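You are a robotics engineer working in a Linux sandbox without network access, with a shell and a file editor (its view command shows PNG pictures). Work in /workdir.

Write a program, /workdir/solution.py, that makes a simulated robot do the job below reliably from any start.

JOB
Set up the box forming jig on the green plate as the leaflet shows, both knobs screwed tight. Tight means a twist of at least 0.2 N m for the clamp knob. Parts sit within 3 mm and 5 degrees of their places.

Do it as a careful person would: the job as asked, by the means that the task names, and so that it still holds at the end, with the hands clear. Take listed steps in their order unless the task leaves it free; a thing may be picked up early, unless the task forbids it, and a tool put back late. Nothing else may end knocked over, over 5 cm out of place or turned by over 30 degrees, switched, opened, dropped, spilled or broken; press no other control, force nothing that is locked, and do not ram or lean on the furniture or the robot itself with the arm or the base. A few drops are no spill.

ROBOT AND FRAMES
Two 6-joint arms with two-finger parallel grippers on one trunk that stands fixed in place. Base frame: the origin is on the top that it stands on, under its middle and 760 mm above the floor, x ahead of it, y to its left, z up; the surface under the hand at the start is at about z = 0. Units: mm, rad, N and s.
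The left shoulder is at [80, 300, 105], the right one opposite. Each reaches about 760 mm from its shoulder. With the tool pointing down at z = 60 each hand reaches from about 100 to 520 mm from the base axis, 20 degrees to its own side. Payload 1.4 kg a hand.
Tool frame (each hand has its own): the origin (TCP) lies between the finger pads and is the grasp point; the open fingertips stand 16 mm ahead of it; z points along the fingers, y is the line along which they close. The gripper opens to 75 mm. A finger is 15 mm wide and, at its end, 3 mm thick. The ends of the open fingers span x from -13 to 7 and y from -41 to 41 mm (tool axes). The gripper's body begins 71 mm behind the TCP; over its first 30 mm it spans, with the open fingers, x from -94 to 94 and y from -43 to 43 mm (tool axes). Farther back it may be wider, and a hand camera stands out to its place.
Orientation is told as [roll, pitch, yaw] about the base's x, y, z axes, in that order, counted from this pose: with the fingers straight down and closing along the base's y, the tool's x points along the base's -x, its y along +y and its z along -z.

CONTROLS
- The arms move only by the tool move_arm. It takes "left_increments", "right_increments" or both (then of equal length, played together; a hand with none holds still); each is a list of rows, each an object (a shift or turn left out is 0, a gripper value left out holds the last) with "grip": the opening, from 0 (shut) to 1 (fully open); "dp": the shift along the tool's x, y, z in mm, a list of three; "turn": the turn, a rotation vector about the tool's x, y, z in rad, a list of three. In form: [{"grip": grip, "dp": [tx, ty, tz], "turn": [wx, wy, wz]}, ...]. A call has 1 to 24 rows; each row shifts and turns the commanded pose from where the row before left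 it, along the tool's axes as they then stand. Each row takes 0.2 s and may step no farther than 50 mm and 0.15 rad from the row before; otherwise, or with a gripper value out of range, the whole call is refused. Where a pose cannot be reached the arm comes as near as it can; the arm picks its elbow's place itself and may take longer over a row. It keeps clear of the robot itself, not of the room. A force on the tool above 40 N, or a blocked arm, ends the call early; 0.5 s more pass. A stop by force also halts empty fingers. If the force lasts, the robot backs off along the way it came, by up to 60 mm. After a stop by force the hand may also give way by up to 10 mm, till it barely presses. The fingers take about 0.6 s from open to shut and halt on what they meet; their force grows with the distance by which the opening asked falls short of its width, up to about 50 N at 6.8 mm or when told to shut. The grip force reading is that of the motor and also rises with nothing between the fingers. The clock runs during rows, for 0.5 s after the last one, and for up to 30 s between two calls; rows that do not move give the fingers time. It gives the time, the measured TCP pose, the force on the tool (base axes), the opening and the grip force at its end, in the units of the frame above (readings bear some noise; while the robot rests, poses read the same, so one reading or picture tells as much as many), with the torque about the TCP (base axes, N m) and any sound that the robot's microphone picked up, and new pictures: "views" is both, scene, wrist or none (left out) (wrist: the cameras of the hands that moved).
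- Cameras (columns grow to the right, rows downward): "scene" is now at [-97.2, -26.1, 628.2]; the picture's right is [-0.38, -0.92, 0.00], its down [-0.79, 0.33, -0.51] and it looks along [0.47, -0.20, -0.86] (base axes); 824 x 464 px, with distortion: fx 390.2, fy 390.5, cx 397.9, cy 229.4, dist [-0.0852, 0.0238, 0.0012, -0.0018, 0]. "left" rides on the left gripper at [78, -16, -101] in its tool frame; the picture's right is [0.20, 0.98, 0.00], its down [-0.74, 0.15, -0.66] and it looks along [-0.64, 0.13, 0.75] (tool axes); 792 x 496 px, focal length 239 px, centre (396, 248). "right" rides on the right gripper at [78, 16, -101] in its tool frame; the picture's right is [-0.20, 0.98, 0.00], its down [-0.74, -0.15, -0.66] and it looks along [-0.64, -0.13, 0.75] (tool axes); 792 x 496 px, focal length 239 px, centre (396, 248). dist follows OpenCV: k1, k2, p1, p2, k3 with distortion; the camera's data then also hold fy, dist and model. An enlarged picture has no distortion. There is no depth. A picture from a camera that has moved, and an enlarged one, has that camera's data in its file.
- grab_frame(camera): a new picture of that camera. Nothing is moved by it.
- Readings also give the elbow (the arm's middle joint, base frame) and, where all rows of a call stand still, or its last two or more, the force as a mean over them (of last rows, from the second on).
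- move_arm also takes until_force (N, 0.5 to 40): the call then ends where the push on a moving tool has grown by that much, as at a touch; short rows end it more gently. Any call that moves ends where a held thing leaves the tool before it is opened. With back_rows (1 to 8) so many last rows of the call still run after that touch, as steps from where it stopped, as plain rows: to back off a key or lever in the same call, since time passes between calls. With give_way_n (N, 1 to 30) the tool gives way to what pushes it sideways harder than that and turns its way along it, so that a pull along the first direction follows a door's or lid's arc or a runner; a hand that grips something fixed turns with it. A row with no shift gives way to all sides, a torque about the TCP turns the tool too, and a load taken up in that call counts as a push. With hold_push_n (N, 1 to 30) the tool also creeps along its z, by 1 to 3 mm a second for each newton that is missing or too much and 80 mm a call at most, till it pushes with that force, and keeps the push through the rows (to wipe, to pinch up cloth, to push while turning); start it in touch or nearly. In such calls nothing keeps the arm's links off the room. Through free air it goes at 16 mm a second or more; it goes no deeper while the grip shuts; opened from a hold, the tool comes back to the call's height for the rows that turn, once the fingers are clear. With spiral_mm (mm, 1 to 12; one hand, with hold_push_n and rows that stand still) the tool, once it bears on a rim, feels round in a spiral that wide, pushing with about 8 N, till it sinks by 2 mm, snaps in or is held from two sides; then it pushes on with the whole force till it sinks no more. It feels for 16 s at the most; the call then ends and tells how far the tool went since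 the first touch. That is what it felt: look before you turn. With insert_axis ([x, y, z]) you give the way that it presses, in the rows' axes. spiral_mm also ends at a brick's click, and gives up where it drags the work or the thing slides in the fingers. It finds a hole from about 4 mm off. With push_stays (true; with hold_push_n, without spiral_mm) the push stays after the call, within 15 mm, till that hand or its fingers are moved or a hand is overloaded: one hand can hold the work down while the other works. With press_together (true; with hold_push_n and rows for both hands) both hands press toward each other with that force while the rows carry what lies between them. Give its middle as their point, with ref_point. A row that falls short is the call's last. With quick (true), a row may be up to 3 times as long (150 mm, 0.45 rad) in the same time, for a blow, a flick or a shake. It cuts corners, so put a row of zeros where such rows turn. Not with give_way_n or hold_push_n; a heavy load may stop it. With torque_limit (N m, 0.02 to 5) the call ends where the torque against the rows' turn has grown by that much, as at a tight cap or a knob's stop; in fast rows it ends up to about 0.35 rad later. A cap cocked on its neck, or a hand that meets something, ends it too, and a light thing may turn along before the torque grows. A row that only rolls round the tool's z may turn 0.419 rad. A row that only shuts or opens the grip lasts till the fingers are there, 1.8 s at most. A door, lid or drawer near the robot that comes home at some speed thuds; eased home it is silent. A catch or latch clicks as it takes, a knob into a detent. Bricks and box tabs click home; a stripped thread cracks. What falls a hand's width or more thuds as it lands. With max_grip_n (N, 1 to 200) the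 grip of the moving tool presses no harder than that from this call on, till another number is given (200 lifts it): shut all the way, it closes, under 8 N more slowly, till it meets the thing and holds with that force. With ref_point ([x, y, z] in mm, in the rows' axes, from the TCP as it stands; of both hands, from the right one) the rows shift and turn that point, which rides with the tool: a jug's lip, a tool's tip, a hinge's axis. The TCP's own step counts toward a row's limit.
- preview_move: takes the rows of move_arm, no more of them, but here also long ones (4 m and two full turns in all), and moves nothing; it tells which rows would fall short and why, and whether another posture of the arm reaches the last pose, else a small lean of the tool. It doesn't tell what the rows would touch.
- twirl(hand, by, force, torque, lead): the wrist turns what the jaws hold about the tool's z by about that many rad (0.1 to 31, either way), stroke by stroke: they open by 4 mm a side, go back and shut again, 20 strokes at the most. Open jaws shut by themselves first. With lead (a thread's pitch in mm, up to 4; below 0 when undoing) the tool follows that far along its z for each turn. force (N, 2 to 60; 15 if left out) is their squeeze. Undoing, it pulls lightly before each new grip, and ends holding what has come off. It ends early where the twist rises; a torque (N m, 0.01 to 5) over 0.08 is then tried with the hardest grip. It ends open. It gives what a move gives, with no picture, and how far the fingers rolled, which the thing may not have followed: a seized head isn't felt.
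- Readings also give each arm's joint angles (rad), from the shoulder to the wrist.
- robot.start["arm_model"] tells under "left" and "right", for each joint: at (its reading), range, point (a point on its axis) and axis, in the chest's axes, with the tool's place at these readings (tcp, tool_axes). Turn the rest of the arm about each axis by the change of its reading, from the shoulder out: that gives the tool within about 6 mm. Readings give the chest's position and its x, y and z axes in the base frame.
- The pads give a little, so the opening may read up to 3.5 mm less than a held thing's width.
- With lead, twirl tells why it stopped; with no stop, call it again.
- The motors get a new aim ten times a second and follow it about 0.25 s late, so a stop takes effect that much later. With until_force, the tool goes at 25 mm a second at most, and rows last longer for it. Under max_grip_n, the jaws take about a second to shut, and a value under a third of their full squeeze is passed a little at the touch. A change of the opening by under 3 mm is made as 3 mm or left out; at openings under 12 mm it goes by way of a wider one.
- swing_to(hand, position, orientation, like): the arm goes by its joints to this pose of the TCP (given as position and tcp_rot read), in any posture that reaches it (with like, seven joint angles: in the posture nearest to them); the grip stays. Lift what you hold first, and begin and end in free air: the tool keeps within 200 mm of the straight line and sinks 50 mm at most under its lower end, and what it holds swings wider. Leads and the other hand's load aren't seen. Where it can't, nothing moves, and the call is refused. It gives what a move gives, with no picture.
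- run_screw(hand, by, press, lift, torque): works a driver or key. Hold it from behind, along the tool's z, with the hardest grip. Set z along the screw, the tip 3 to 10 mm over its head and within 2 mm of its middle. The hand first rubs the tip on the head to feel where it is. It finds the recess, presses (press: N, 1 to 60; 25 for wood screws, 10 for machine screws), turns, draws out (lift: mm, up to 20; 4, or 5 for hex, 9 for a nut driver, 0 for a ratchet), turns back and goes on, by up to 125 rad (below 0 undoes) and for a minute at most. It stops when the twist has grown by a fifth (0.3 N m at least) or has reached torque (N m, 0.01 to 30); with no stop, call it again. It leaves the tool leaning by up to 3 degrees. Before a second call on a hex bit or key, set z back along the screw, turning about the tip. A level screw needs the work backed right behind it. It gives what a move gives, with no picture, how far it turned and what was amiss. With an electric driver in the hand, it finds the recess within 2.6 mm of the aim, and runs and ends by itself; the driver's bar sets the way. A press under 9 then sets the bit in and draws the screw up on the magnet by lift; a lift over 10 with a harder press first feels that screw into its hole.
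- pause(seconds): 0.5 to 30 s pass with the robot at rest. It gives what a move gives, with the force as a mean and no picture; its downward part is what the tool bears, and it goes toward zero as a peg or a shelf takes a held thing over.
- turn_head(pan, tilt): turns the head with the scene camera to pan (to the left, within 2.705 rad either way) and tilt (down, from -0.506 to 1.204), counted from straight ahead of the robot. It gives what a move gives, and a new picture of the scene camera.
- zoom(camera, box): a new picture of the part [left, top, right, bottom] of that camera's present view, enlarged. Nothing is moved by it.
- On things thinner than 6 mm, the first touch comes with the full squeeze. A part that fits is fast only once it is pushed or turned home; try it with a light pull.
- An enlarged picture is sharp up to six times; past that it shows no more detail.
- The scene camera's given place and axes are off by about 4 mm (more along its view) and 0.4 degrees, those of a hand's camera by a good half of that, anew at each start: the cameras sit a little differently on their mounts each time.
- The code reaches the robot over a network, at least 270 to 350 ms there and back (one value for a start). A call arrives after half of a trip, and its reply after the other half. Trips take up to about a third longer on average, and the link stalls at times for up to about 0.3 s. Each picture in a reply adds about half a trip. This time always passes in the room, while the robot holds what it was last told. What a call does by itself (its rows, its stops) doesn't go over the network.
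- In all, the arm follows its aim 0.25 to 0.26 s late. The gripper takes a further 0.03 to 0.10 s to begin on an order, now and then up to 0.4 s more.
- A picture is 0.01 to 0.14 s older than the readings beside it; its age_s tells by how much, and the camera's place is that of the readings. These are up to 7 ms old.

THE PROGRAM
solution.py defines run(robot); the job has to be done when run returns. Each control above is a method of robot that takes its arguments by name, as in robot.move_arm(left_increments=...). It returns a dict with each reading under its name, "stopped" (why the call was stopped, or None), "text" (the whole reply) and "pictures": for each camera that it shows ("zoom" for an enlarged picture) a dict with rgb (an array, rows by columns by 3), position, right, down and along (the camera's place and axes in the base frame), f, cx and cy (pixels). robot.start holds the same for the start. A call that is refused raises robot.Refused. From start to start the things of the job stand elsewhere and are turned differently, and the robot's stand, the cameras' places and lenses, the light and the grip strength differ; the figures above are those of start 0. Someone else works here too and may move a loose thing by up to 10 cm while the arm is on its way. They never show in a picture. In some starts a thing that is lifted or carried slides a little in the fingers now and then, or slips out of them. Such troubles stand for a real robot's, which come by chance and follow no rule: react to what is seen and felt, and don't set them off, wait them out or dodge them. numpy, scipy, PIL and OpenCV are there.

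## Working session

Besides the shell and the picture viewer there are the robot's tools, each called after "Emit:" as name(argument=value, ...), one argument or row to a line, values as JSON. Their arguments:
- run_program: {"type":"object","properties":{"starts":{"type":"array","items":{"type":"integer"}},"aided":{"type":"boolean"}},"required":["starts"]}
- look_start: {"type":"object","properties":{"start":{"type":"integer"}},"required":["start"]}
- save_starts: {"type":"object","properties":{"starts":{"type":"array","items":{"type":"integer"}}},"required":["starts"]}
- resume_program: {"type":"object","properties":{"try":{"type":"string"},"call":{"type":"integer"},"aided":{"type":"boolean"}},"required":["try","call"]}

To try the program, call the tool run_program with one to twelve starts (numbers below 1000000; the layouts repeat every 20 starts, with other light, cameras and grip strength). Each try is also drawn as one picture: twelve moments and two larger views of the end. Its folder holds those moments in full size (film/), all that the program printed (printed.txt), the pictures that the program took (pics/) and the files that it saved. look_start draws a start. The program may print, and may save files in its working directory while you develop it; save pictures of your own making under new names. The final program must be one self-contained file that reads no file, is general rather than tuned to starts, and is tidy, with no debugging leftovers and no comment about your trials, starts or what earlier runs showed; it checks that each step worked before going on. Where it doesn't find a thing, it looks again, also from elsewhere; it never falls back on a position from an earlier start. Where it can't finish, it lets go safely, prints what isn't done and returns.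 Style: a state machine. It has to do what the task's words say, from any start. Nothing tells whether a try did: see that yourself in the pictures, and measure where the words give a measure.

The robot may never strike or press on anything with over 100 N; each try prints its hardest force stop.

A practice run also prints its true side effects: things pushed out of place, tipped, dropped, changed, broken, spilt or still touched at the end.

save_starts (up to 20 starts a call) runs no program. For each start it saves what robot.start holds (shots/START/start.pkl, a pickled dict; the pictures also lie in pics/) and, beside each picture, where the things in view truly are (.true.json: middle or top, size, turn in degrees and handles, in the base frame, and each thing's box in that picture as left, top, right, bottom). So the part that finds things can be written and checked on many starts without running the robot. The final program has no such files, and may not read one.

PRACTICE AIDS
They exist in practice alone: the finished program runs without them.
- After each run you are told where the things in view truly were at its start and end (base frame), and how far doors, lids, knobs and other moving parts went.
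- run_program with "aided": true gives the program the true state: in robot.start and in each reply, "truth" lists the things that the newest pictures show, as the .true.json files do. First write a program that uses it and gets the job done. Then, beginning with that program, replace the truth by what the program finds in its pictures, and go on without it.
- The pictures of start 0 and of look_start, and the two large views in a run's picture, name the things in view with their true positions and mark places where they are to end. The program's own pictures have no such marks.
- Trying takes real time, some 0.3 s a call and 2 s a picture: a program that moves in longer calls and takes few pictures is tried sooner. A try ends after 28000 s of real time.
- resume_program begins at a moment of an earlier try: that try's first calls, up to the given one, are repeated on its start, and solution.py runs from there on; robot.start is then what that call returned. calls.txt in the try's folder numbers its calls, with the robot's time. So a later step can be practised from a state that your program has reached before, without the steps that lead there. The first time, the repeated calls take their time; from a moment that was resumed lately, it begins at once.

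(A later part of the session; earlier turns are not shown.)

```bash
cd /workdir && cat src/d_arm.py src/e_motion.py src/g_plan.py
```

```text
# ---------------------------------------------------------------- arms

def spins(axis, angles):
    """Poses turned about the x, y or z axis (0, 1 or 2) by each of the angles."""
    result = np.tile(np.eye(4), np.shape(angles) + (1, 1))
    i, j = (axis + 1) % 3, (axis + 2) % 3
    result[..., i, i] = result[..., j, j] = np.cos(angles)
    result[..., j, i], result[..., i, j] = np.sin(angles), -np.sin(angles)
    return result


class Chain:
    """Kinematics of one arm, for many poses at once. The arm's plane is written as radius + i height."""
    BULK_RADII = (72, 109, 115)

    def __init__(self, start, hand):
        model, used = start['arm_model'][hand], [0, 1, 3, 4, 5, 6]
        chest = pose(np.array(start['chest axes']).T, start['chest position'])
        points = carry(chest, np.array(model['point'])[used])
        axes = unit(np.array(model['axis'])[used] @ chest[:3, :3].T)
        signs = np.where([1, 0, 0, 0, 1, 1], -np.sign(axes[0, 2]), 1)
        axes *= signs[:, None]
        tool = chest @ pose(upright(np.array(model['tool_axes']).T), model['tcp'])
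        centre = points[5] + axes[5] * ((points[4] - points[5]) @ axes[5])
        wrist = pose(upright(np.column_stack([axes[4], np.cross(axes[5], axes[4]), axes[5]])), centre)
        self.foot, self.hand = points[0] * [1, 1, 0], inverse(wrist) @ tool
        self.bulk = np.array([[77, -15 * np.sign(self.foot[1]), -118, 1], [-31, 0, -75, 1], [-44, 0, -150, 1]]).T
        radial = unit((centre - self.foot) * [1, 1, 0])
        self.shoulder, elbow, end, centre = (complex((p - self.foot) @ radial, p[2]) for p in (*points[1:4], centre))
        self.upper, self.fore = abs(elbow - self.shoulder), abs(end - elbow)
        self.stub = (centre - end) * np.exp(1j * math.atan2(-axes[4, 2], axes[4] @ radial))
        limits = (np.array(model['range'])[used].T - np.array(model['at'])[used]) * signs + self.angles(tool)
        self.low, self.high = np.sort(limits, 0)

    def angles(self, frames):
        """Joint angles, counted from the stretched arm; not a number where a pose is too far away."""
        wrist = frames @ inverse(self.hand)
        x, y, z = np.moveaxis(wrist[..., :3, 3] - self.foot, -1, 0)
        bearing = np.arctan2(y, x)
        turn = spins(2, -bearing) @ wrist
        pitch = np.arctan2(turn[..., 0, 2], turn[..., 2, 2])
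        reach = np.hypot(x, y) + 1j * z - self.stub * np.exp(-1j * pitch) - self.shoulder
        cosine = (self.upper ** 2 + abs(reach) ** 2 - self.fore ** 2) / (2 * self.upper * abs(reach))
        upper = np.angle(reach) + np.arccos(np.clip(cosine, -1, 1))
        fore = np.angle(reach - self.upper * np.exp(1j * upper))
        result = np.stack([-bearing, -upper, upper - fore, pitch + fore, -np.arcsin(np.clip(turn[..., 1, 2], -1, 1)),
                           np.arctan2(turn[..., 1, 0], turn[..., 1, 1])], -1)
        return np.where(np.abs(cosine)[..., None] < 1, result, np.nan)

    def frames(self, angles):
        upper, fore, pitch = np.moveaxis(np.cumsum(angles[..., 1:4], -1), -1, 0)
        centre = self.shoulder + self.upper * np.exp(-1j * upper) + self.fore * np.exp(-1j * fore) \
            + self.stub * np.exp(-1j * pitch)
        wrist = spins(1, pitch) @ spins(0, angles[..., 4]) @ spins(2, angles[..., 5])
        wrist[..., 0, 3], wrist[..., 2, 3] = centre.real, centre.imag
        return pose(None, self.foot) @ spins(2, -angles[..., 0]) @ wrist @ self.hand

    def slack(self, angles):
        """How far the joints are from their limits, the elbow from being straight, and the hand from the upper arm."""
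        room = np.minimum(angles - self.low, self.high - angles).min(-1)
        x, y, z = np.moveaxis((self.frames(angles * [0, 1, 1, 1, 1, 1]) @ self.bulk)[..., :3, :], -2, 0)
        along = (x - self.foot[0] + 1j * z - self.shoulder) * np.exp(1j * angles[..., 1:2])
        apart = np.hypot(abs(along - np.clip(along.real, 0, self.upper)), y - self.foot[1]) - self.BULK_RADII
        return np.nan_to_num(np.min([room, angles[..., 2] - 0.3, apart.min(-1) / 110], 0), nan=-1.0)


class Calibration:
    """Where a hand truly is: a Kalman filter on the errors of the arm's foot, its joints and its camera's mount."""
    NOISE = spread(0.6, 0.4, 0.12, 0.15)

    def __init__(self, chain, mount):
        self.chain, self.mount = chain, mount
        self.errors = np.zeros(18)
        self.doubt = np.diag(np.array([15, 15, 8, DEG, 1.3 * DEG, DEG] + [1.5 * DEG] * 3 + [2.5 * DEG] * 3
                                      + [1.5, 1.5, 2.0] + [0.3 * DEG] * 3) ** 2)

    def foot(self, errors):
        foot = pose(None, self.chain.foot)
        return nudged(foot, errors[:6]) @ inverse(foot)

    def hand(self, angles, errors=None):
        errors = self.errors if errors is None else errors
        return self.foot(errors) @ self.chain.frames(angles + errors[6:12])

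    def camera(self, angles, errors=None):
        errors = self.errors if errors is None else errors
        return self.hand(angles, errors) @ nudged(self.mount, errors[12:])

    def lens(self):
        return nudged(self.mount, self.errors[12:])

    def angles(self, frames):
        """The motor angles that truly bring the hand to these poses."""
        return self.chain.angles(inverse(self.foot(self.errors)) @ frames) - self.errors[6:12]

    def rates(self, model, angles):
        here = model(angles)
        return np.column_stack([difference(model(angles, self.errors + step), here) / 1e-4
                                for step in np.eye(18) * 1e-4])

    def camera_doubt(self, angles):
        rates = self.rates(self.camera, angles)
        return rates @ self.doubt @ rates.T + 4 * self.NOISE

    def learn(self, model, angles, seen, noise):
        """Takes in that the hand or the camera (model) was seen at this pose."""
        before = self.errors
        for _ in range(3):
            rates = self.rates(model, angles)
            gain = self.doubt @ rates.T @ np.linalg.inv(rates @ self.doubt @ rates.T + noise + self.NOISE)
            self.errors = before + gain @ (difference(seen, model(angles)) + rates @ (self.errors - before))
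        self.doubt = self.doubt - gain @ rates @ self.doubt
        self.doubt = (self.doubt + self.doubt.T) / 2


def read_pose(reply, hand):
    return pose(Rotation.from_euler('xyz', reply[hand + '_tcp_rot']).as_matrix() @ DOWN, reply[hand + '_position'])
# ---------------------------------------------------------------- motion

class Setback(Exception):
    """A step did not go as planned."""


class Terrain:
    """A height map of the bench in steps of 1 mm, for keeping the hand and its load clear."""
    CORNER, SIZE = np.array([-150, -850]), (950, 1700)

    def __init__(self, bodies, low=None, floor=BOARD_TOP):
        """Boards may lie anywhere but close to the part low, which shows by its foot how high the ground is."""
        self.heights, self.widened = np.full(self.SIZE, floor, np.float32), {}
        if low is not None:
            corners = carry(low.pose, low.shape.corners)
            (x0, y0), (x1, y1) = self.cells(corners.min(0) - 35), self.cells(corners.max(0) + 35)
            self.heights[x0:x1, y0:y1] = np.clip(corners[:, 2].min(), 0, floor)
        for body in bodies:
            for planes, middle, radius, _ in body.shape.solids:
                normals = planes[:, :3] @ body.pose[:3, :3].T
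                self.draw(normals, planes[:, 3] - normals @ body.pose[:3, 3], carry(body.pose, middle), radius)

    def cells(self, points):
        return np.clip(np.round(points[..., :2] - self.CORNER).astype(int), 0, np.array(self.SIZE) - 1)

    def draw(self, normals, offsets, middle, radius):
        (x0, y0), (x1, y1) = self.cells(middle - radius), self.cells(middle + radius + 1)
        x, y = np.arange(x0, x1)[:, None] + self.CORNER[0], np.arange(y0, y1)[None] + self.CORNER[1]
        top, bottom = np.inf, -np.inf
        for (a, b, c), d in zip(normals, offsets):
            level = -(a * x + b * y + d) / (c if abs(c) > 1e-4 else 1e-4)
            top, bottom = (top, np.maximum(bottom, level)) if c < -1e-4 else (np.minimum(top, level), bottom)
        patch = self.heights[x0:x1, y0:y1]
        patch[:] = np.where(top > bottom, np.maximum(patch, top), patch)

    def gap(self, frames, points, margin):
        """For each pose: how high the points lie above whatever stands within the margin of them."""
        if margin not in self.widened:
            disc = cv2.getStructuringElement(cv2.MORPH_ELLIPSE, (2 * margin + 1,) * 2)
            self.widened[margin] = cv2.dilate(self.heights, disc)
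        world = points @ np.swapaxes(frames[..., :3, :3], -1, -2) + frames[..., None, :3, 3]
        cells = self.cells(world)
        return (world[..., 2] - self.widened[margin][cells[..., 0], cells[..., 1]]).min(-1)


class Arm:
    """Moves one hand. Poses are true ones. Each move adds to the motors' aim what the last reading still lacks."""
    SLACK, OPEN, TOUCH = 0.04, 75.0, 10.0

    def __init__(self, robot, name):
        self.robot, self.name, self.chain = robot, name, Chain(robot.start, name)
        self.note(robot.start)
        read = read_pose(robot.start, name)
        self.model = Calibration(self.chain, inverse(read) @ Picture(robot.start['pictures'][name]).told)
        self.model.learn(self.model.hand, self.angles, read, spread(8, 8, 4, 4))
        self.outward = math.copysign(1, self.chain.foot[1])
        self.parked, self.load, self.shunned = False, None, []

    def note(self, reply):
        self.angles = self.chain.angles(read_pose(reply, self.name))
        self.width, self.torque = reply[self.name + '_grip_width'], reply[self.name + '_wrist_torque'][2]
        self.touching = reply[self.name + '_ft_force'][2] > self.TOUCH

    @property
    def pose(self):
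        return self.model.hand(self.angles)

    def body(self):
        """The arm as it stands, roughly."""
        shape, chain = Shape(), self.chain
        elbow = chain.shoulder + chain.upper * np.exp(-1j * self.angles[1])
        end = elbow + chain.fore * np.exp(-1j * self.angles[1:3].sum())
        joints = [carry(flat(*chain.foot, -self.angles[0]), [p.real, 0, p.imag]) for p in (chain.shoulder, elbow, end)]
        for a, b in zip(joints, joints[1:]):
            shape.solid(np.concatenate([joint + circle(40, z, 8) for joint in (a, b) for z in (-25, 25)]))
        shape.solid(carry(self.pose, hand_points(self.width)))
        return Body(shape, np.eye(4))

    def picture(self):
        return Picture(self.robot.grab_frame(camera=self.name)['pictures'][self.name])

    def slack(self, frames):
        return self.chain.slack(self.model.angles(frames))

    def play(self, rows, **options):
        """Runs the rows and tells whether the torque limit ended them; any other stop is a setback."""
        self.parked = False
        for i in range(0, len(rows), 24):
            reply = self.robot.move_arm(**{self.name + '_increments': rows[i:i + 24]}, **options)
            self.note(reply)
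            stopped = reply['stopped']
            if stopped and 'torque_limit' in options and 'torque' in stopped:
                return True
            if self.load and (self.width < self.load.width - 7 or 'left the tool' in (stopped or '')):
                self.load = None
                raise Setback('the part has left the %s hand' % self.name)
            if stopped:
                raise Setback(stopped)
        return False

    def rows(self, legs, step):
        """Rows along legs of closely spaced motor angles; each leg begins and ends gently."""
        rows, here = [], self.chain.frames(self.angles)
        for leg in legs:
            if np.isnan(leg).any() or self.chain.slack(leg[-1]) < min(self.chain.slack(leg[0]), 0) - 0.01:
                raise Setback('the way is out of reach')
            frames = self.chain.frames(leg)
            twists = np.array([difference(b, a) for a, b in zip(frames, frames[1:])])
            effort = (np.linalg.norm(twists.reshape(-1, 2, 3), axis=2) / [step, 0.13]).max(1)
            effort = np.concatenate([[0], np.cumsum(effort + 1e-9)])
            paces = np.ones(math.ceil(effort[-1] + 1) if effort[-1] > 0.5 else 1)
            paces[[0, -1]] = 0.5
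            marks = np.cumsum(paces) / paces.sum() * effort[-1]
            for frame in self.chain.frames(np.column_stack([np.interp(marks, effort, joint) for joint in leg.T])):
                move = inverse(here) @ frame
                rows.append({'dp': move[:3, 3].tolist(), 'turn': rotation_vector(move[:3, :3]).tolist()})
                here = frame
        return rows

    def shift(self, target, step=20.0, **options):
        """Moves in a straight line."""
        here = self.pose
        frames = np.array([between(here, target, share) for share in np.linspace(0, 1, 30)])
        return self.play(self.rows([self.model.angles(frames)], step), **options)

    def nudge(self, height):
        """Raises or lowers the aim; the soft joints turn what the hand cannot follow into a push."""
        self.shift(raised(self.pose, height), 6.0)

    def settle(self, target, tolerance=0.8):
        """Corrects for the joints' friction and sag until the hand is at the target or bears on something below."""
        for _ in range(6):
            gap = difference(target, self.pose)
            if length(gap[:2]) < tolerance and abs(gap[2]) < 1.5 * tolerance and length(gap[3:]) < tolerance * DEG:
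                return
            if self.touching and gap[2] < 0:
                break
            self.shift(target)
        gap = difference(target, self.pose)
        if length(gap[:3]) > 6 or length(gap[3:]) > 5 * DEG:
            raise Setback('the %s hand does not reach its aim' % self.name)

    def upward(self, frame, height):
        """Motor angles on the way up from a pose; the hand leans outward where it cannot point down."""
        lean = np.cross(frame[:3, 3] - self.chain.foot, UP)
        leans = np.array([nudged(frame, np.append([0, 0, 0], unit(lean) * angle)) for angle in np.arange(0, 0.9, 0.03)])
        frames = np.repeat(leans[None], 12, 0)
        frames[:, :, 2, 3] = np.linspace(frame[2, 3], max(height, frame[2, 3]), 12)[:, None]
        angles = self.model.angles(frames)
        slack = self.chain.slack(angles)
        slack = np.minimum(slack, min(self.SLACK, slack[0, 0]))
        return angles[np.arange(12), slack.argmax(1)]

    def travel(self, target, terrain):
        """Goes up, across and down to the target, as low as is clear for the hand and its load."""
        here, points = self.pose, hand_points(self.width)
        if self.load:
            points = np.concatenate([points, carry(self.load.pose, self.load.shape.points())])
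        for height in np.arange(max(here[2, 3], target[2, 3]), 300, 12):
            up, down = self.upward(here, height), self.upward(target, height)[::-1]
            across = np.linspace(up[-1], down[0], 80)
            if terrain.gap(self.model.hand(across), points, 12).min() > 12:
                break
        else:
            raise Setback('there is no clear way')
        self.play(self.rows([leg for leg in (up, across, down) if not np.abs(leg[-1] - leg[0]).max() < 0.003], 40.0))

    def grip(self, opening):
        self.play([{'grip': float(np.clip(opening / self.OPEN, 0, 1))}])

    def park(self, terrain):
        """Swings out to its own side, clear of the other arm and of the scene camera's view."""
        if not self.parked:
            swung = flat(*self.chain.foot, self.outward * 88 * DEG)
            self.travel(swung @ pose(rotation([0, -25 * DEG, 0]) @ DOWN, [390, 0, 190]), terrain)
            self.parked = True


# ---------------------------------------------------------------- choosing grasps

X, Y = np.eye(3)[:2]
# Middle between the jaws, line along which they close, width, how far that middle lies ahead of the TCP, cost.
PINCHES = {'block': [((0, 13, 15), X, 44, 10, 0), ((13, 0, 15), Y, 44, 10, 0), ((-10, 13, 15), Y, 18, 10, 1),
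                     ((13, -10, 15), X, 18, 10, 1), ((-8, 13, 15), UP, 30, 10, 1), ((13, -8, 15), UP, 30, 10, 1),
                     ((13, 13, 15), UP, 30, 10, 1)],
           'fence': [((0, 0, 12), Y, 30, 9, 0), ((25, 0, 12), Y, 30, 9, 2), ((0, 0, 12), UP, 24, 9, 0),
                     ((25, 0, 12), UP, 24, 9, 2)],
           'knob': [((0, 0, 14), Y, 26, 6.5, 0), ((0, 0, 10), Y, 26, 6.5, 1), ((0, 0, 10), UP, 20, 11, 2)],
           'former': [((0, 0, 35), Y, 20, 6, 0)],
           'stick': [((0, 0, 86), Y, 21, 9, 0), ((0, 0, 58), Y, 16, 9, 1)]}
# In how many turns about its upright axis a part looks and works the same.
SYMMETRY = {'block': 1, 'fence': 2, 'knob': 24, 'former': 2, 'stick': 24}
PLAY, LIFT = 11.0, 40.0


def lift_for(shape, frame, tools):
    """How far the hand has to rise from a grasp to be clear of the part."""
    return np.maximum(LIFT, carry(frame, shape.corners)[:, 2].max() + 24 - tools[..., 2, 3])


def shortfall(value, wish, least):
    """Nothing above the wish, growing to one at the least value, and infinite below that."""
    return np.where(value < least, np.inf, np.maximum(wish - value, 0) / (wish - least))


class Grasps:
    """All the ways to take one kind of part: poses of the tool in the part's frame, with widths and costs."""

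    def __init__(self, kind):
        self.shape, rows = SHAPES[kind], {}
        self.turns = spins(2, np.arange(SYMMETRY[kind]) * 2 * math.pi / SYMMETRY[kind])
        for pinch, (point, axis, width, depth, cost) in enumerate(PINCHES[kind]):
            first, hand = X if axis is UP else UP, hand_points(width + 6)
            for pitch, side, shallower in itertools.product(range(0, 360, 15), (-1, 1), (0, 4)):
                along = rotation(axis * pitch * DEG) @ first
                frame = pose(np.column_stack([np.cross(side * axis, along), side * axis, along]),
                             point - along * (depth + shallower))
                points = carry(frame, hand)
                if all((points @ planes[:, :3].T + planes[:, 3]).max(1).min() > 2 for planes, *_ in self.shape.solids):
                    rows[pitch, pinch, side, shallower] = frame, width, cost / 2 + shallower / 4
        self.frames, self.widths, self.base = (np.array(column) for column in zip(*rows.values()))
        index = {key: i for i, key in enumerate(rows)}
        self.neighbours = np.array([[index.get(((key[0] + step) % 360, *key[1:]), i) for step in (0, -15, 15)]
                                    for key, i in index.items()])

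    def costs(self, arm, frame, terrain, twist=0.0):
        """For each turn of the part at this pose and each grasp, the cost to this arm; infinite if it is impossible.

        With a twist, the hand has to point down and be able to turn that far clockwise.
        """
        tools = (frame @ self.turns)[:, None] @ self.frames
        steep = np.arccos(np.clip(-tools[..., 2, 2], -1, 1))
        costs, fair = np.full(steep.shape, np.inf), steep < (5 if twist else 65) * DEG
        lifted, twisted = tools[fair], tools[fair] @ flat(0, 0, 0, twist)
        lifted[:, 2, 3] += lift_for(self.shape, frame, lifted)
        slack = np.zeros(steep.shape)
        slack[fair] = np.min([arm.slack(each) for each in (tools[fair], lifted, twisted)], 0)
        for width in np.unique(self.widths):
            chosen, points = (slack > 0.04) & (self.widths == width), hand_points(width + PLAY)
            fingers, body = points[points[:, 2] > -40], points[points[:, 2] <= -40]
            tight = np.minimum(terrain.gap(tools[chosen], fingers, 2), terrain.gap(tools[chosen], body, 6) - 4)
            roomy = np.minimum(terrain.gap(tools[chosen], fingers, 6), terrain.gap(tools[chosen], body, 15) / 6)
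            costs[chosen] = 2.5 * shortfall(slack[chosen], 0.25, 0.04) + 5 * shortfall(slack[chosen], 0.11, 0.04) \
                + 0.7 * np.clip(3.5 - roomy, 0, 3.5) + 8 * shortfall(tight, 1.5, -4.5)
        for tool in arm.shunned:
            near = np.linalg.norm(tools[..., :3, 3] - tool[:3, 3], axis=-1) < 12
            costs += 3 * (near & ((tools * tool)[..., :3, :3].sum((2, 3)) > 2.95))
        return costs + self.base + (steep / (30 * DEG)) ** 2


GRASPS = {kind: Grasps(kind) for kind in PINCHES}


class Transfer:
    """One carrying of a part: by which arm, in which grasp, to which pose, and to which slot of the jig if to any.

    The hand lets go at the target; a part that is let go aslant tips over to the outcome.
    """

    def __init__(self, cost, part, arm, grasp, width, target, outcome, slot):
        self.cost, self.part, self.arm, self.grasp, self.width = cost, part, arm, grasp, width
        self.target, self.outcome, self.slot, self.source = target, outcome, slot, part.pose
        self.tries, self.aside = 0, np.zeros(3)

    @property
    def entry(self):
        """The height above the target at which the part is lined up; a stick may have to clear its cup."""
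        return self.slot.entry if self.slot else 22 if self.part.kind == 'stick' else 10

    def hover(self, frame):
        tool = frame @ self.grasp
        return raised(tool, lift_for(self.part.shape, frame, tool))


def first_transfer(part, places, arms, source, terrain):
    """The first carrying on the cheapest way to a slot. A place is a pose with its slot, or with None for a stage."""
    grasps, regrip = GRASPS[part.kind], 8.0
    putting = np.array([[grasps.costs(arm, frame, terrain, slot.twist if slot else 0) for arm in arms]
                        for frame, slot in places])
    taking = np.array([grasps.costs(arm, part.pose, source) for arm in arms])
    for arm, costs in zip(arms, taking):
        alike = ((part.pose @ grasps.turns)[:, None] @ grasps.frames * arm.pose)[..., :3, :3].sum((2, 3))
        costs += 0.6 + 2 * part.trusted if arm.parked else 0.15 * np.arccos(np.clip((alike - 1) / 2, -1, 1))
    table = putting.min(2)
    squat = [not slot and np.ptp(carry(frame, grasps.shape.corners)[:, 2]) < 45 for frame, slot in places]
    aslant = np.where(np.reshape(squat, (-1, 1, 1, 1)), [0, 3, 3], [0, np.inf, np.inf])
    tipping = table[:, :, grasps.neighbours] + aslant
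    letting = tipping.min(3)
    rest = np.array([0.0 if slot else np.inf for _, slot in places])
    for _ in range(4):
        rest = np.minimum(rest, regrip + (table + (letting + rest[:, None, None]).min(0)).min((1, 2)))
    totals = taking.min(1) + letting + rest[:, None, None]
    place, hand, i = np.unravel_index(totals.argmin(), totals.shape)
    j = grasps.neighbours[i, tipping[place, hand, i].argmin()]
    taken, put = grasps.turns[taking[hand, :, i].argmin()], grasps.turns[putting[place, hand, :, j].argmin()]
    frame, slot = places[place]
    grasp, outcome = taken @ grasps.frames[i], frame @ put @ inverse(taken)
    target = frame @ put @ grasps.frames[j] @ inverse(grasp)
    lowest = [carry(each, grasps.shape.corners)[:, 2].min() for each in (outcome, target)]
    target = raised(target, lowest[0] - lowest[1])
    return Transfer(totals[place, hand, i], part, arms[hand], grasp, grasps.widths[i], target, outcome, slot)


def widest_stroke(arms, centre, terrain):
    """The arm, the first yaw and the span of the best clockwise stroke of a hand that points down at this point."""
    yaws, options = np.arange(72) * 5 * DEG, []
    tools = pose(None, centre) @ spins(2, yaws) @ pose(DOWN)
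    for arm in arms:
        slack = np.minimum(arm.slack(tools), arm.slack(pose(None, UP * 25) @ tools))
        slack[terrain.gap(tools, hand_points(42), 2) < 0.5] = -1
        for steps in (32, 24, 16):
            least = np.min([np.roll(slack, i) for i in range(steps + 1)], 0)
            if least.max() > 0.05:
                merit = steps + 5 * min(least.max(), 0.4) - 2 * arm.parked
                options.append((merit, arm, yaws[least.argmax()], steps * 5 * DEG))
    if not options:
        raise Setback('no hand can turn the knob')
    return max(options, key=lambda option: option[0])[1:]
```

```bash
cd /workdir && cat src/h_bench.py
```

```text
# ---------------------------------------------------------------- what is where

class Part(Body):
    """A part is trusted once a hand's camera has shown it clearly."""

    def __init__(self, kind, frame):
        super().__init__(SHAPES[kind], frame)
        self.kind, self.doubt, self.trusted = kind, None, False

    def level(self):
        """A small part's tilt is hard to see: where it is slight, the part is set level. Tells whether it is so."""
        rest, angle = nearest_rest(self.kind, self.pose)
        if self.kind not in SMALL or angle > 4 * DEG:
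            return False
        middle, excess = self.shape.corners.mean(0), tilt_of(self.pose) - tilt_of(rest)
        turned = rotation(unit(np.cross(self.pose[:3, 2], UP)) * excess) @ self.pose[:3, :3]
        self.pose = pose(turned, carry(self.pose, middle) - turned @ middle)
        return True

    def surface(self, eye):
        """So is its distance: where it would reach into the table, it is brought nearer to the eye."""
        way, sunk = eye - self.pose[:3, 3], -carry(self.pose, self.shape.points())[:, 2].min()
        if self.kind in SMALL and sunk > 0:
            self.pose = pose(None, way * sunk / way[2]) @ self.pose

    def loosen(self, xy, z, tilt, yaw):
        """Sets how far the pose may be off, in mm and degrees."""
        tilt = min(tilt, 1) if self.level() else tilt
        self.doubt = doubt_of(self.kind, self.pose, xy, z, tilt, yaw)


class Load(Body):
    """A part in a hand, with poses in the tool's frame: as it was taken, and as it was last seen."""

    def __init__(self, part, frame, width):
        super().__init__(part.shape, frame)
        self.kind, self.taken, self.width = part.kind, frame, width


class Slot:
    """A place in the jig, in the plate's frame. A part enters it at this height above its seat, a knob with a twist."""

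    def __init__(self, kind, frame, entry, twist=0.0):
        self.kind, self.frame, self.entry, self.twist = kind, frame, entry, twist
        self.part, self.done, self.queried = None, False, False

    def holds(self, plate, part):
        """Whether the part is on its pins, in its pocket or on its thread; nothing else could be so near its seat."""
        local = inverse(plate.pose @ self.frame) @ part.pose
        turned = 0 if self.kind in SMALL else wrap(yaw_of(local), 2 * math.pi / SYMMETRY[self.kind])
        aside, height, tilt = {'knob': (4, self.entry + 4, 12), 'former': (2.6, 7, 5)}.get(self.kind, (7, 7, 5))
        return part.kind == self.kind and length(local[:2, 3]) < aside and -7 < local[2, 3] < height \
            and tilt_of(local) < tilt * DEG and abs(turned) < 4 * DEG

    def take(self, plate, part):
        """Books the part as being in this slot, with the pose that the slot forces on it."""
        seat = plate.pose @ self.frame
        local = inverse(seat) @ part.pose
        turned = yaw_of(local) if self.twist else 0
        play = {'knob': ([0, 0, 0], [0, 0, np.inf]), 'former': ([-2, -2, 0], [2, 2, 0])}.get(self.kind, (0, 0))
        shift = np.clip(local[:3, 3], *play)
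        part.pose, self.part, self.done = seat @ flat(*shift, turned), part, not self.twist


def leaflet_slots():
    """The places of the parts, in the leaflet's order."""
    corners = ((87, 52, 0), (-87, 52, 90), (-87, -52, 180), (87, -52, 270))
    return [*(Slot('block', flat(x, y, PLATE_TOP, yaw * DEG), PIN_TOP - PLATE_TOP) for x, y, yaw in corners),
            *(Slot('fence', flat(*xy, PLATE_TOP), STUD_TOP - PLATE_TOP) for xy in STUDS),
            *(Slot('knob', flat(*xy, PLATE_TOP + FENCE_TOP), STUD_TOP - PLATE_TOP - FENCE_TOP, 0.9) for xy in STUDS),
            Slot('former', flat(0, 0, PLATE_TOP), BLOCK_TOP),
            Slot('stick', flat(*SOCKET, PLATE_TOP), SOCKET_TOP - PLATE_TOP)]


def enlarged(robot, camera, whole, points, factor):
    """Enlarged parts of a camera's present view, round points that are given in the camera's frame."""
    half = whole.size / (2 * factor)
    middles = np.clip(whole.project(np.asarray(points)), half, whole.size - half)
    return [robot.zoom(camera=camera, box=np.concatenate([middle - half, middle + half]).tolist())['pictures']['zoom']
            for middle in middles]


class View:
    """A picture from a hand's camera, with an enlarged part where it looks at something small."""

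    def __init__(self, arm, focus):
        lens = arm.model.lens()
        self.arm, self.camera, self.pictures = arm, Body(None, arm.model.camera(arm.angles)), [arm.picture()]
        self.riders, self.fit, self.mapping = [Body(hand_shape(arm.width), inverse(lens))], None, np.eye(4)
        subject, eye = (arm.load, lens) if arm.load else (focus, self.camera.pose)
        if subject and subject.kind in SMALL:
            middle = carry(inverse(eye) @ subject.pose, UP * subject.shape.corners[:, 2].max() / 2)
            factor = 4 if subject.kind == 'knob' else 2
            self.pictures += map(Picture, enlarged(arm.robot, arm.name, self.pictures[0], [middle], factor))
        if arm.load:
            self.examine(arm.load, Body(None, lens))
            self.riders.append(Body(arm.load.shape, inverse(lens) @ arm.load.pose))

    def examine(self, load, lens):
        """Finds how the part lies in the hand, first near to how it was taken."""
        pitch, roll = {'knob': (0.7, 5), 'former': (0.8, 0.7), 'stick': (6, 1.2)}.get(load.kind, (3, 1.2))
        fits = []
        for slide, swing in ((2.5, pitch), (6, max(12, 3 * pitch))):
            body = Body(load.shape, load.taken)
            doubt = np.diag(np.array([slide, 1.2, slide, 0.7 * DEG, swing * DEG, roll * DEG]) ** 2)
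            fit = Fit([(self.pictures[-1], lens)], [body], {body: levered(doubt, load.taken[:3, 3])}, (), self.riders)
            fits.append((fit.solve(6).closure(body) - 0.1 * len(fits), fit))
            if fits[0][0] > 0.65:
                break
        self.grasp = max(fits, key=lambda entry: entry[0])[1]
        load.pose = self.grasp.bodies[0].pose
        if length(difference(load.pose, load.taken)[3:]) > 8 * DEG and self.grasp.closure(self.grasp.bodies[0]) > 0.6:
            load.taken = load.pose

    def shows(self, body):
        support, seen = self.fit.support(body)
        return support > 0.47 and seen > 15

    def confirms(self, part):
        """A part that has been moved may still match in half of its lines, so more is asked of it here."""
        least = 0.42 if part.trusted else 0.47 if part.kind == 'knob' else 0.55
        return self.shows(part) and self.fit.closure(part) > least

    def misses(self, *bodies):
        support, seen = self.fit.support(*bodies)
        return support < 0.3 and seen > 50


class Bench:
    """The plate, the parts and the obstacles as they were last seen."""
    HEAD_VIEWS = ((-0.3, 1.0, [(280, 130), (280, -150), (280, -430)]),
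                  (0.35, 1.0, [(200, 330), (420, 280), (150, 90), (400, 0)]),
                  (-0.8, 0.95, [(200, -580), (440, -520), (150, -200), (420, -250)]))

    def __init__(self, robot, arms):
        self.robot, self.arms = robot, arms
        self.slots, self.loose, self.plate, self.ghosts, self.spare = leaflet_slots(), [], None, [], []
        self.fixed = [Body(stand_shape([arm.chain.foot for arm in arms]), np.eye(4))]

    def jig(self):
        return [self.plate] + [slot.part for slot in self.slots if slot.part] if self.plate else []

    def whole_jig(self):
        shape = Shape()
        for body in self.jig():
            shape.join(body.shape, inverse(self.plate.pose) @ body.pose)
        return Body(shape, self.plate.pose)

    def move_jig(self, frame):
        change = frame @ inverse(self.plate.pose)
        for body in self.jig():
            body.pose = change @ body.pose

    def check_jig(self, view):
        """Each seated part that a hand's camera does not show is reason, once, for a new look from the head."""
        for slot in self.slots:
            if slot.part and not slot.queried and view.misses(slot.part):
                slot.queried = True
                raise Setback('a %s is not seen in its place' % slot.kind)

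    def terrain(self, without=None, low=None):
        return Terrain([body for body in self.fixed + self.jig() + self.loose if body is not without], low)

    def vacate(self, part):
        """Books a part as taken. Where the former lay, there is room for other parts."""
        self.loose.remove(part)
        if part.kind == 'former' and not self.spare:
            self.spare = [flat(*part.pose[:2, 3], BOARD_TOP * (part.pose[2, 3] > BOARD_TOP / 2))]

    def stages(self, part, terrain):
        """Poses in which a part may be put down to be gripped anew: on the plate's middle or where the former lay."""
        sites = [self.plate.pose @ flat(x, 0, PLATE_TOP) for x in (0, -60, 60)] + self.spare
        rests, middle = RESTS[part.kind][part.kind == 'stick':], part.shape.corners.mean(0)
        frames = [site @ flat(0, 0, 0, yaw) @ flat(*-carry(rest, middle)[:2]) @ rest
                  for site, rest, yaw in itertools.product(sites, rests, np.arange(12) * 30 * DEG)]
        return [frame for frame in frames if terrain.gap(raised(frame, 2), part.shape.points(), 7) > 0]

    def empty(self, kind):
        return [slot for slot in self.slots if slot.kind == kind and not slot.part]

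    def missing(self, kind):
        return len(self.empty(kind)) - sum(part.kind == kind for part in self.loose)

    def scene(self, number):
        """A finder for a large picture from the head."""
        pan, tilt, aims = self.HEAD_VIEWS[number % len(self.HEAD_VIEWS)]
        overview = self.robot.turn_head(pan=pan, tilt=tilt)['pictures']['scene']
        whole = Picture(overview)
        aims = carry(inverse(whole.told), [(x, y, BOARD_TOP) for x, y in aims])
        picture = mosaic(overview, enlarged(self.robot, 'scene', whole, aims, 2.45))
        finder = Finder(picture, Body(None, picture.told))
        for body in self.fixed + [arm.body() for arm in self.arms]:
            finder.explain(body, covers=True)
        return finder

    def find_jig(self, finder):
        """Finds the plate with what it holds; as it lies flat, it also corrects the camera's pose."""
        views = [(finder.picture, finder.camera)]
        jig = self.whole_jig() if self.plate else Body(SHAPES['plate'], None)
        if not self.plate or Fit(views, [jig], {jig: spread(6, 2, 0.2, 2)}, finder.known).solve().support()[0] < 0.45:
            found = finder.find('plate', 1, jig.shape)
            if not found:
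                return False
            jig.pose = found[0]
            finder.known.pop()
        jig.pose = flat(*jig.pose[:2, 3], 0, yaw_of(jig.pose))
        doubts = {finder.camera: spread(4, 6, 0.4, 0.4), jig: spread(10, 0.05, 0.01, 2)}
        Fit(views, [jig], doubts, finder.known).solve(0)
        self.plate = self.plate or Body(SHAPES['plate'], jig.pose)
        self.move_jig(jig.pose)
        return True

    def survey(self, number):
        """Looks at everything anew from the head, with the arms out of the way."""
        finder = self.scene(number)
        if not self.find_jig(finder):
            raise Setback('the plate is not in sight')
        if len(self.fixed) == 1:
            self.fixed += [Body(SHAPES['leaflet'], frame) for frame in finder.find('leaflet', 1)]
            finder.explain(self.fixed[-1], covers=True)
        self.check_slots(finder)
        self.loose = []
        self.spot(finder, self.ghosts)

    def check_slots(self, finder):
        """Clears the slots whose parts are gone, and books parts that sit in the slots next to be filled."""
        views, seated = [(finder.picture, finder.camera)], [slot for slot in self.slots if slot.part]
        if seated:
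            doubts = {slot.part: spread(0.3, 0.3, 0.1, 0.3) for slot in seated}
            fit = Fit(views, self.jig(), doubts, finder.known).solve(0)
            for slot in seated:
                support, seen = fit.support(slot.part)
                if support < 0.3 and seen > 20:
                    slot.part, slot.done = None, False
        empty = [slot for slot in self.slots if not slot.part]
        for slot in [slot for slot in empty if slot.kind == empty[0].kind]:
            part = Part(slot.kind, raised(self.plate.pose @ slot.frame, slot.entry * bool(slot.twist) / 2))
            play = {'knob': (0.5, 2, 1), 'former': (1.5, 0.3, 0.2), 'stick': (0.3, 0.3, 1)}
            part.loosen(*play.get(slot.kind, (0.4, 0.3, 0.2)), 0.5)
            fit = Fit(views, [part], {part: part.doubt}, finder.known + self.jig()).solve()
            if finder.quality(slot.kind, part, fit) > 0.45 and slot.holds(self.plate, part):
                slot.take(self.plate, part)

    def spot(self, finder, ghosts=()):
        """Looks for the parts that are missing."""
        for body in self.jig() + self.loose:
            finder.explain(body)
        ground = Terrain(self.jig(), floor=0)
        for kind in ('former', 'stick', 'block', 'fence', 'knob'):
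            if self.missing(kind) > 0:
                for frame in finder.find(kind, self.missing(kind), None, ground, ghosts):
                    part = Part(kind, frame)
                    part.loosen(3, 2, 4, 4)
                    sight = np.append(unit(finder.camera.pose[:3, 3] - frame[:3, 3]) * 5, [0, 0, 0])
                    part.doubt += np.outer(sight, sight)
                    self.loose.append(part)

    def spot_in(self, view):
        if any(self.missing(kind) > 0 for kind in PINCHES):
            finder = Finder(view.pictures[0], view.camera)
            for body in self.fixed + [Body(rider.shape, view.camera.pose @ rider.pose) for rider in view.riders]:
                finder.explain(body, covers=True)
            self.spot(finder, self.ghosts)

    def find_again(self, view, part):
        """Gives up a loose part's pose and looks for it all over a hand's view."""
        self.loose.remove(part)
        missing = self.missing(part.kind)
        self.spot_in(view)
        return self.missing(part.kind) < missing

    def look(self, arm, focus=None):
        """Fits what a hand's camera shows. The view's mapping leads from the bench's poses to those of that arm."""
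        view = View(arm, focus)
        camera, views = view.camera, [(picture, view.camera) for picture in view.pictures]
        near = [part for part in self.loose if length(part.pose[:3, 3] - arm.pose[:3, 3]) < 200 or part is focus]
        bodies, others = self.jig() + near, [part for part in self.loose if part not in near]
        doubts = {camera: arm.model.camera_doubt(arm.angles)}
        rough = Fit(views[:1], self.jig(), dict(doubts), self.loose, view.riders)
        doubts.update({part: part.doubt for part in near})
        doubts.update({part: spread(0.5, 0.2, 0.2, 0.7) for part in self.jig()[1:] if part is not focus})
        if focus:
            doubts[focus] = focus.doubt
        view.fit = Fit(views, bodies, doubts, others, view.riders)
        support, seen = rough.solve().support()
        if support < 0.45 or seen < 40:
            camera.pose = rough.origin[0]
        for part in near + [focus] * (focus not in near + [None]):
            blockers = [body for body in bodies if body is not part]
            Fit(views[-1:] if part is focus else views[:1], [part], {part: part.doubt}, blockers, view.riders).solve()
        view.fit.solve(0)
        if view.shows(self.plate) and view.fit.support(self.plate)[1] > 60:
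            arm.model.learn(arm.model.camera, arm.angles, camera.pose, view.fit.covariance(camera))
        for body, origin in zip(view.fit.free[1:], view.fit.origin[1:]):
            if not view.shows(body):
                body.pose = origin
        if focus:
            focus.level()
            focus.surface(camera.pose[:3, 3])
        view.mapping = arm.model.camera(arm.angles) @ inverse(camera.pose)
        return view
```

```bash
cd /workdir && cat src/i_job.py
```

```text
# ---------------------------------------------------------------- the job

class Job:
    """The state machine. Each state is a method that does one step, checks it and names the next state."""
    SETBACKS, TWIST, PITCH = 40, 0.36, 1.0

    def __init__(self, robot):
        self.robot = robot
        self.arms = [Arm(robot, hand) for hand in HANDS]
        self.bench = Bench(robot, self.arms)
        self.state, self.plan, self.mapping = 'survey', None, np.eye(4)
        self.setbacks, self.head_view, self.searches, self.doubts, self.calibrated = 0, 0, 0, 0, False

    def step(self):
        try:
            self.state = getattr(self, self.state)()
        except Exception as trouble:
            print('Setback in state %s: %s' % (self.state, trouble))
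            self.setbacks += 1
            self.shun()
            if self.setbacks < self.SETBACKS:
                self.state = 'recover'
            else:
                self.state = 'finish' if self.setbacks == self.SETBACKS else None

    def shun(self):
        """Makes the hand's pose at which a step failed dearer, so that the next plan differs."""
        plan = self.plan
        if self.state in ('approach', 'grip') and plan:
            plan.arm.shunned.append(plan.part.pose @ plan.grasp)
        elif self.state in ('carry', 'aim', 'retry', 'insert', 'thread') and plan.arm.load:
            plan.arm.shunned.append(plan.target @ plan.grasp)

    def run(self):
        while self.state:
            self.step()
        undone = [slot.kind for slot in self.bench.slots if not slot.done]
        print('Not done: %s.' % ', '.join(undone) if undone else 'The jig is set up.')

    def make_way(self, arm=None):
        for other in self.arms:
            if other is not arm:
                other.park(self.bench.terrain())

    def look(self, arm, focus=None):
        view = self.bench.look(arm, focus)
        self.mapping = view.mapping
        return view

    def goal(self, height):
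        """The hand's pose that holds its load this high above the target."""
        plan = self.plan
        return self.mapping @ pose(None, plan.aside + UP * height) @ plan.target @ inverse(plan.arm.load.pose)

    def height(self):
        return self.plan.arm.pose[2, 3] - self.goal(0)[2, 3]

    def survey(self):
        self.make_way()
        self.head_view += 1
        self.bench.survey(self.head_view - 1)
        self.head_view = 0
        return 'choose' if self.calibrated else 'calibrate'

    def calibrate(self):
        """Each hand's camera sees the plate from two sides, which shows the errors of that arm."""
        for arm in self.arms:
            self.make_way(arm)
            way = self.bench.plate.pose[:2, 3] - arm.chain.foot[:2]
            place, good = arm.chain.foot[:2] + min(length(way), 390) * unit(way), 0
            for turn in (0, -0.8, 0.4, -0.4):
                arm.travel(hand_down(*place, 95, math.atan2(way[1], way[0]) + turn * arm.outward), self.bench.terrain())
                good += self.look(arm).shows(self.bench.plate)
                if good == 2:
                    break
            else:
                raise Setback('the %s hand does not see the plate' % arm.name)
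        self.calibrated = True
        return 'choose'

    def plan_for(self, part):
        """The next transfer of this part; where no slot is within easy reach, it may lead to a stage."""
        bench = self.bench
        others = Terrain([body for body in bench.loose if body is not part], floor=0)
        places = [(bench.plate.pose @ slot.frame, slot) for slot in bench.empty(part.kind)]
        places = [place for place in places if others.gap(place[0], part.shape.points(), 3) > -3]
        source, terrain = bench.terrain(part, part), bench.terrain(part)
        plan = first_transfer(part, places, self.arms, source, terrain) if places else None
        if not plan or plan.cost > 8:
            places += [(frame, None) for frame in bench.stages(part, terrain)]
            plan = first_transfer(part, places, self.arms, source, terrain) if places else None
        return plan if plan and plan.cost < np.inf else None

    def choose(self):
        open_slots = [slot for slot in self.bench.slots if not slot.done]
        if not open_slots:
            return 'inspect'
        kind = open_slots[0].kind
        if any(slot.part for slot in open_slots if slot.kind == kind):
            return 'tighten'
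        parts = [part for part in self.bench.loose if part.kind == kind]
        plans = [plan for plan in map(self.plan_for, parts) if plan]
        if not plans:
            return 'search'
        self.plan = min(plans, key=lambda plan: plan.cost)
        return 'approach'

    def search(self):
        """Looks for a missing part from the head's other poses, then with the hands' cameras."""
        bench = self.bench
        kind = next(slot.kind for slot in bench.slots if not slot.done)
        bench.loose = [part for part in bench.loose if part.kind != kind]
        self.searches += 1
        if self.searches > 6:
            return 'finish'
        self.make_way()
        for number in (1, 2):
            finder = bench.scene(number)
            bench.spot(finder, bench.ghosts)
            if any(self.plan_for(part) for part in bench.loose if part.kind == kind):
                return 'choose'
        bench.loose = [part for part in bench.loose if part.kind != kind]
        for arm, radius, bearing in itertools.product(self.arms, (330, 200), (-55, -10, 35)):
            bearing = (bearing + 11 * (self.searches % 3 - 1)) * DEG * arm.outward
            tool = flat(*arm.chain.foot, bearing) @ hand_down(radius, 0, 135)
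            if arm.slack(tool) > arm.SLACK and bench.terrain().gap(tool, hand_points(arm.width), 12) > 6:
                self.make_way(arm)
                arm.travel(tool, bench.terrain())
                bench.spot_in(self.look(arm))
                if any(self.plan_for(part) for part in bench.loose if part.kind == kind):
                    return 'choose'
        bench.ghosts = []
        return 'survey'

    def approach(self):
        """Goes over the part and looks whether it still lies as planned."""
        bench, part = self.bench, self.plan.part
        for _ in range(4):
            arm = self.plan.arm
            self.make_way(arm)
            arm.grip(self.plan.width + PLAY)
            arm.travel(raised(self.plan.hover(part.pose), 5), bench.terrain())
            view = self.look(arm, part)
            if not view.confirms(part):
                found = bench.find_again(view, part)
                self.doubts += 1
                if not found or self.doubts % 3 == 0:
                    bench.ghosts.append(part.pose[:3, 3])
                    raise Setback('the %s is not where it was' % part.kind)
                return 'choose'
            part.trusted = True
            for other in [other for other in bench.loose if view.misses(other)]:
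                if not bench.find_again(view, other):
                    bench.loose.append(other)
            for slot in bench.slots:
                if not slot.part and slot.holds(bench.plate, part):
                    bench.loose.remove(part)
                    slot.take(bench.plate, part)
                    return 'choose'
            part.loosen(1.5, 1.5, 2, 3)
            width, self.plan = self.plan.width, self.plan_for(part)
            if not self.plan:
                raise Setback('the %s cannot be gripped' % part.kind)
            gap = difference(self.plan.hover(part.pose), arm.pose)
            near = length(gap[:2]) < 15 and length(gap[3:]) < 25 * DEG
            if near and self.plan.arm is arm and self.plan.width == width:
                return 'grip'
        raise Setback('no grasp of the %s holds good' % part.kind)

    def grip(self):
        plan, arm, part = self.plan, self.plan.arm, self.plan.part
        arm.settle(raised(self.mapping @ plan.hover(part.pose), -8), 1.2)
        if not self.look(arm, part).shows(part):
            raise Setback('the %s is not where it was' % part.kind)
        tool = self.mapping @ part.pose @ plan.grasp
        along = unit(UP - tool[:3, 1] * tool[2, 1])
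        arm.shift(pose(None, along * 24) @ tool)
        arm.settle(tool, 1.0)
        arm.grip(0)
        if abs(arm.width - plan.width) > 4.5:
            self.bench.ghosts.append(part.pose[:3, 3])
            raise Setback('the jaws have missed the %s' % part.kind)
        self.bench.vacate(part)
        offset = difference(inverse(arm.pose) @ tool, np.eye(4)) * [1, 0, 1, 0, 1, 0]
        arm.load, plan.source = Load(part, nudged(np.eye(4), offset) @ inverse(plan.grasp), arm.width), part.pose
        arm.shift(raised(arm.pose, LIFT))
        return 'carry'

    def carry(self):
        plan = self.plan
        plan.arm.travel(self.goal(plan.entry + 14), self.bench.terrain())
        return 'aim'

    def aim(self):
        """Lines the part up just above its place, by pictures that show both."""
        plan, arm, entry = self.plan, self.plan.arm, self.plan.entry
        for _ in range(5):
            view = self.look(arm)
            if view.misses(*self.bench.jig()) and plan.slot:
                raise Setback('the plate is not where it was')
            if view.grasp.support()[0] < 0.4:
                raise Setback('the %s does not lie in the hand as it should' % plan.part.kind)
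            gap = difference(self.goal(entry + 4), arm.pose)
            if length(gap[:2]) < 1.0 and abs(gap[2]) < 3 and length(gap[3:]) < 1.0 * DEG:
                break
            arm.settle(self.goal(entry + 4), 0.6)
        if length(gap[:2]) > 5 or length(gap[3:]) > 5 * DEG:
            return 'retry'
        return 'thread' if plan.slot and plan.slot.twist else 'insert'

    def retry(self):
        """Rises from a place that the part did not enter and aims again, from the second time on a little aside."""
        plan = self.plan
        plan.arm.nudge(10)
        plan.arm.settle(self.goal(plan.entry + 6), 2.0)
        plan.tries += 1
        plan.aside = circle(1.5 * (plan.tries > 1), 0, 4)[plan.tries % 4]
        if plan.tries > 5:
            raise Setback('the %s does not go in' % plan.part.kind)
        return 'aim'

    def insert(self):
        plan, arm, entry = self.plan, self.plan.arm, self.plan.entry
        for level in np.linspace(entry - 9, -3, math.ceil((entry - 6) / 11) + 1):
            arm.shift(self.goal(level), 4.0)
            if arm.touching and not plan.slot:
                break
            if self.height() > max(level + 5.5, 1.5):
                arm.shift(self.goal(level), 4.0)
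            if self.height() > max(level + 6, 9 if plan.part.kind == 'stick' else 4) and plan.slot:
                return 'retry'
            if plan.slot and plan.part.kind == 'former' and 0 < level < 12:
                self.centre()
        return 'release'

    def centre(self):
        """The former has play in its pocket, so it is lined up once more just above the plate."""
        arm = self.plan.arm
        for _ in range(3):
            arm.settle(self.goal(1.5), 0.6)
            self.look(arm)
            if length(difference(self.goal(0), arm.pose)[:2]) < 0.7:
                return

    def thread(self):
        """Presses the knob on its stud, turns it and tries by a light pull whether the thread has caught."""
        plan, arm = self.plan, self.plan.arm
        arm.shift(self.goal(plan.slot.entry - 8), 4.0)
        arm.shift(swivelled(arm.pose, -plan.slot.twist))
        pressed = self.height()
        arm.nudge(19)
        if self.height() > pressed + 2.5:
            arm.nudge(5)
            arm.shift(swivelled(arm.pose, plan.slot.twist))
            return 'retry'
        arm.nudge(-10)
        plan.outcome = swivelled(raised(plan.target, plan.slot.entry - 1), -plan.slot.twist)
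        return 'release'

    def release(self):
        plan, arm, part, bench = self.plan, self.plan.arm, self.plan.part, self.bench
        part.pose = plan.outcome
        part.loosen(*((2, 3, 3, 3) if plan.slot else (4, 2, 3, 6)))
        bench.loose.append(part)
        arm.load = None
        arm.grip(arm.width + PLAY)
        arm.shift(raised(arm.pose, lift_for(part.shape, part.pose, arm.pose)))
        view = self.look(arm, part)
        if not view.shows(part):
            raise Setback('the %s is not where it was put' % part.kind)
        if plan.slot and plan.slot.holds(bench.plate, part):
            bench.loose.remove(part)
            plan.slot.take(bench.plate, part)
            bench.ghosts, self.searches, self.doubts = [], 0, 0
        elif plan.slot:
            raise Setback('the %s does not sit in its place' % part.kind)
        bench.check_jig(view)
        return 'choose'

    def tighten(self):
        """Runs a knob down its thread stroke by stroke, and twists it tight."""
        bench = self.bench
        slot = next(slot for slot in bench.slots if slot.part and not slot.done)
        knob, seat, reach = slot.part, (bench.plate.pose @ slot.frame)[:3, 3], PINCHES['knob'][0][0][2] + 7.0
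        arm, yaw, span = widest_stroke(self.arms, seat + UP * reach, bench.terrain(knob))
        self.make_way(arm)
        arm.grip(42)
        arm.travel(hand_down(*seat + UP * (reach + LIFT), yaw), bench.terrain())
        height, friction, stopped = knob.pose[2, 3] - seat[2], [0.05], False
        for stroke in range(30):
            if stroke % 4 == 0 or stopped:
                knob.pose = flat(*seat + UP * height, yaw_of(knob.pose))
                knob.loosen(0.5, 1.5, 0.5, 5)
                view = self.look(arm, knob)
                if view.misses(*bench.jig()) or view.misses(knob):
                    raise Setback('the knob is not on its stud')
                height = max(0, knob.pose[2, 3] - seat[2])
            start = self.mapping @ hand_down(*seat + UP * (reach + height), yaw)
            arm.settle(start, 1.2)
            arm.grip(0)
            if abs(arm.width - 26) > 3:
                raise Setback('the jaws have missed the knob')
            if stopped and self.twist(arm, np.median(friction)):
                arm.grip(42)
                arm.shift(raised(arm.pose, LIFT))
                knob.pose = flat(*seat, yaw_of(knob.pose))
                slot.done = True
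                return 'choose'
            sink = min(height, self.PITCH * span / (2 * math.pi))
            press = 4 if stroke < 2 and height > slot.entry / 2 else 0
            stopped = arm.shift(raised(swivelled(start, -span), -sink - press), torque_limit=0.25)
            if not stopped:
                friction.append(abs(arm.torque))
                height -= sink
            arm.grip(42)
            arm.shift(start)
        raise Setback('the knob does not get tight')

    def twist(self, arm, friction):
        """Turns on in small steps and tells whether the twist has grown enough beyond the joints' friction."""
        twists = []
        for _ in range(18):
            arm.play([{'turn': [0, 0, 0.06]}, {}, {}])
            twists.append(arm.torque - friction)
            if len(twists) > 1 and min(twists[-2:]) > self.TWIST:
                break
        arm.play([{'turn': [0, 0, -0.12]}])
        return sorted(twists)[-2] > 0.27

    def recover(self):
        """Puts down what a hand still holds, opens the jaws, rises, and begins anew from a look at everything."""
        for arm in self.arms:
            if arm.load and self.plan.slot:
                self.plan.target, self.plan.outcome, self.plan.slot = self.plan.source, self.plan.source, None
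                arm.shift(raised(arm.pose, 15))
                return 'carry'
            if not arm.parked:
                self.let_go(arm)
        return 'survey'

    def let_go(self, arm):
        if arm.load:
            drop = self.bench.terrain().gap(arm.pose, carry(arm.load.pose, arm.load.shape.points()), 2)
            arm.load = None
            arm.shift(raised(arm.pose, -drop), 8.0)
        arm.grip(min(arm.width + PLAY, arm.OPEN))
        arm.play(arm.rows([arm.upward(arm.pose, max(arm.pose[2, 3], min(arm.pose[2, 3] + 50, 135)))], 20.0))

    def inspect(self):
        """With the hands clear, looks whether every part still sits in its place."""
        self.make_way()
        self.bench.survey(0)
        return 'finish' if all(slot.done for slot in self.bench.slots) else 'choose'

    def finish(self):
        for arm in self.arms:
            if not arm.parked:
                self.let_go(arm)
        self.make_way()


def run(robot):
    Job(robot).run()
```

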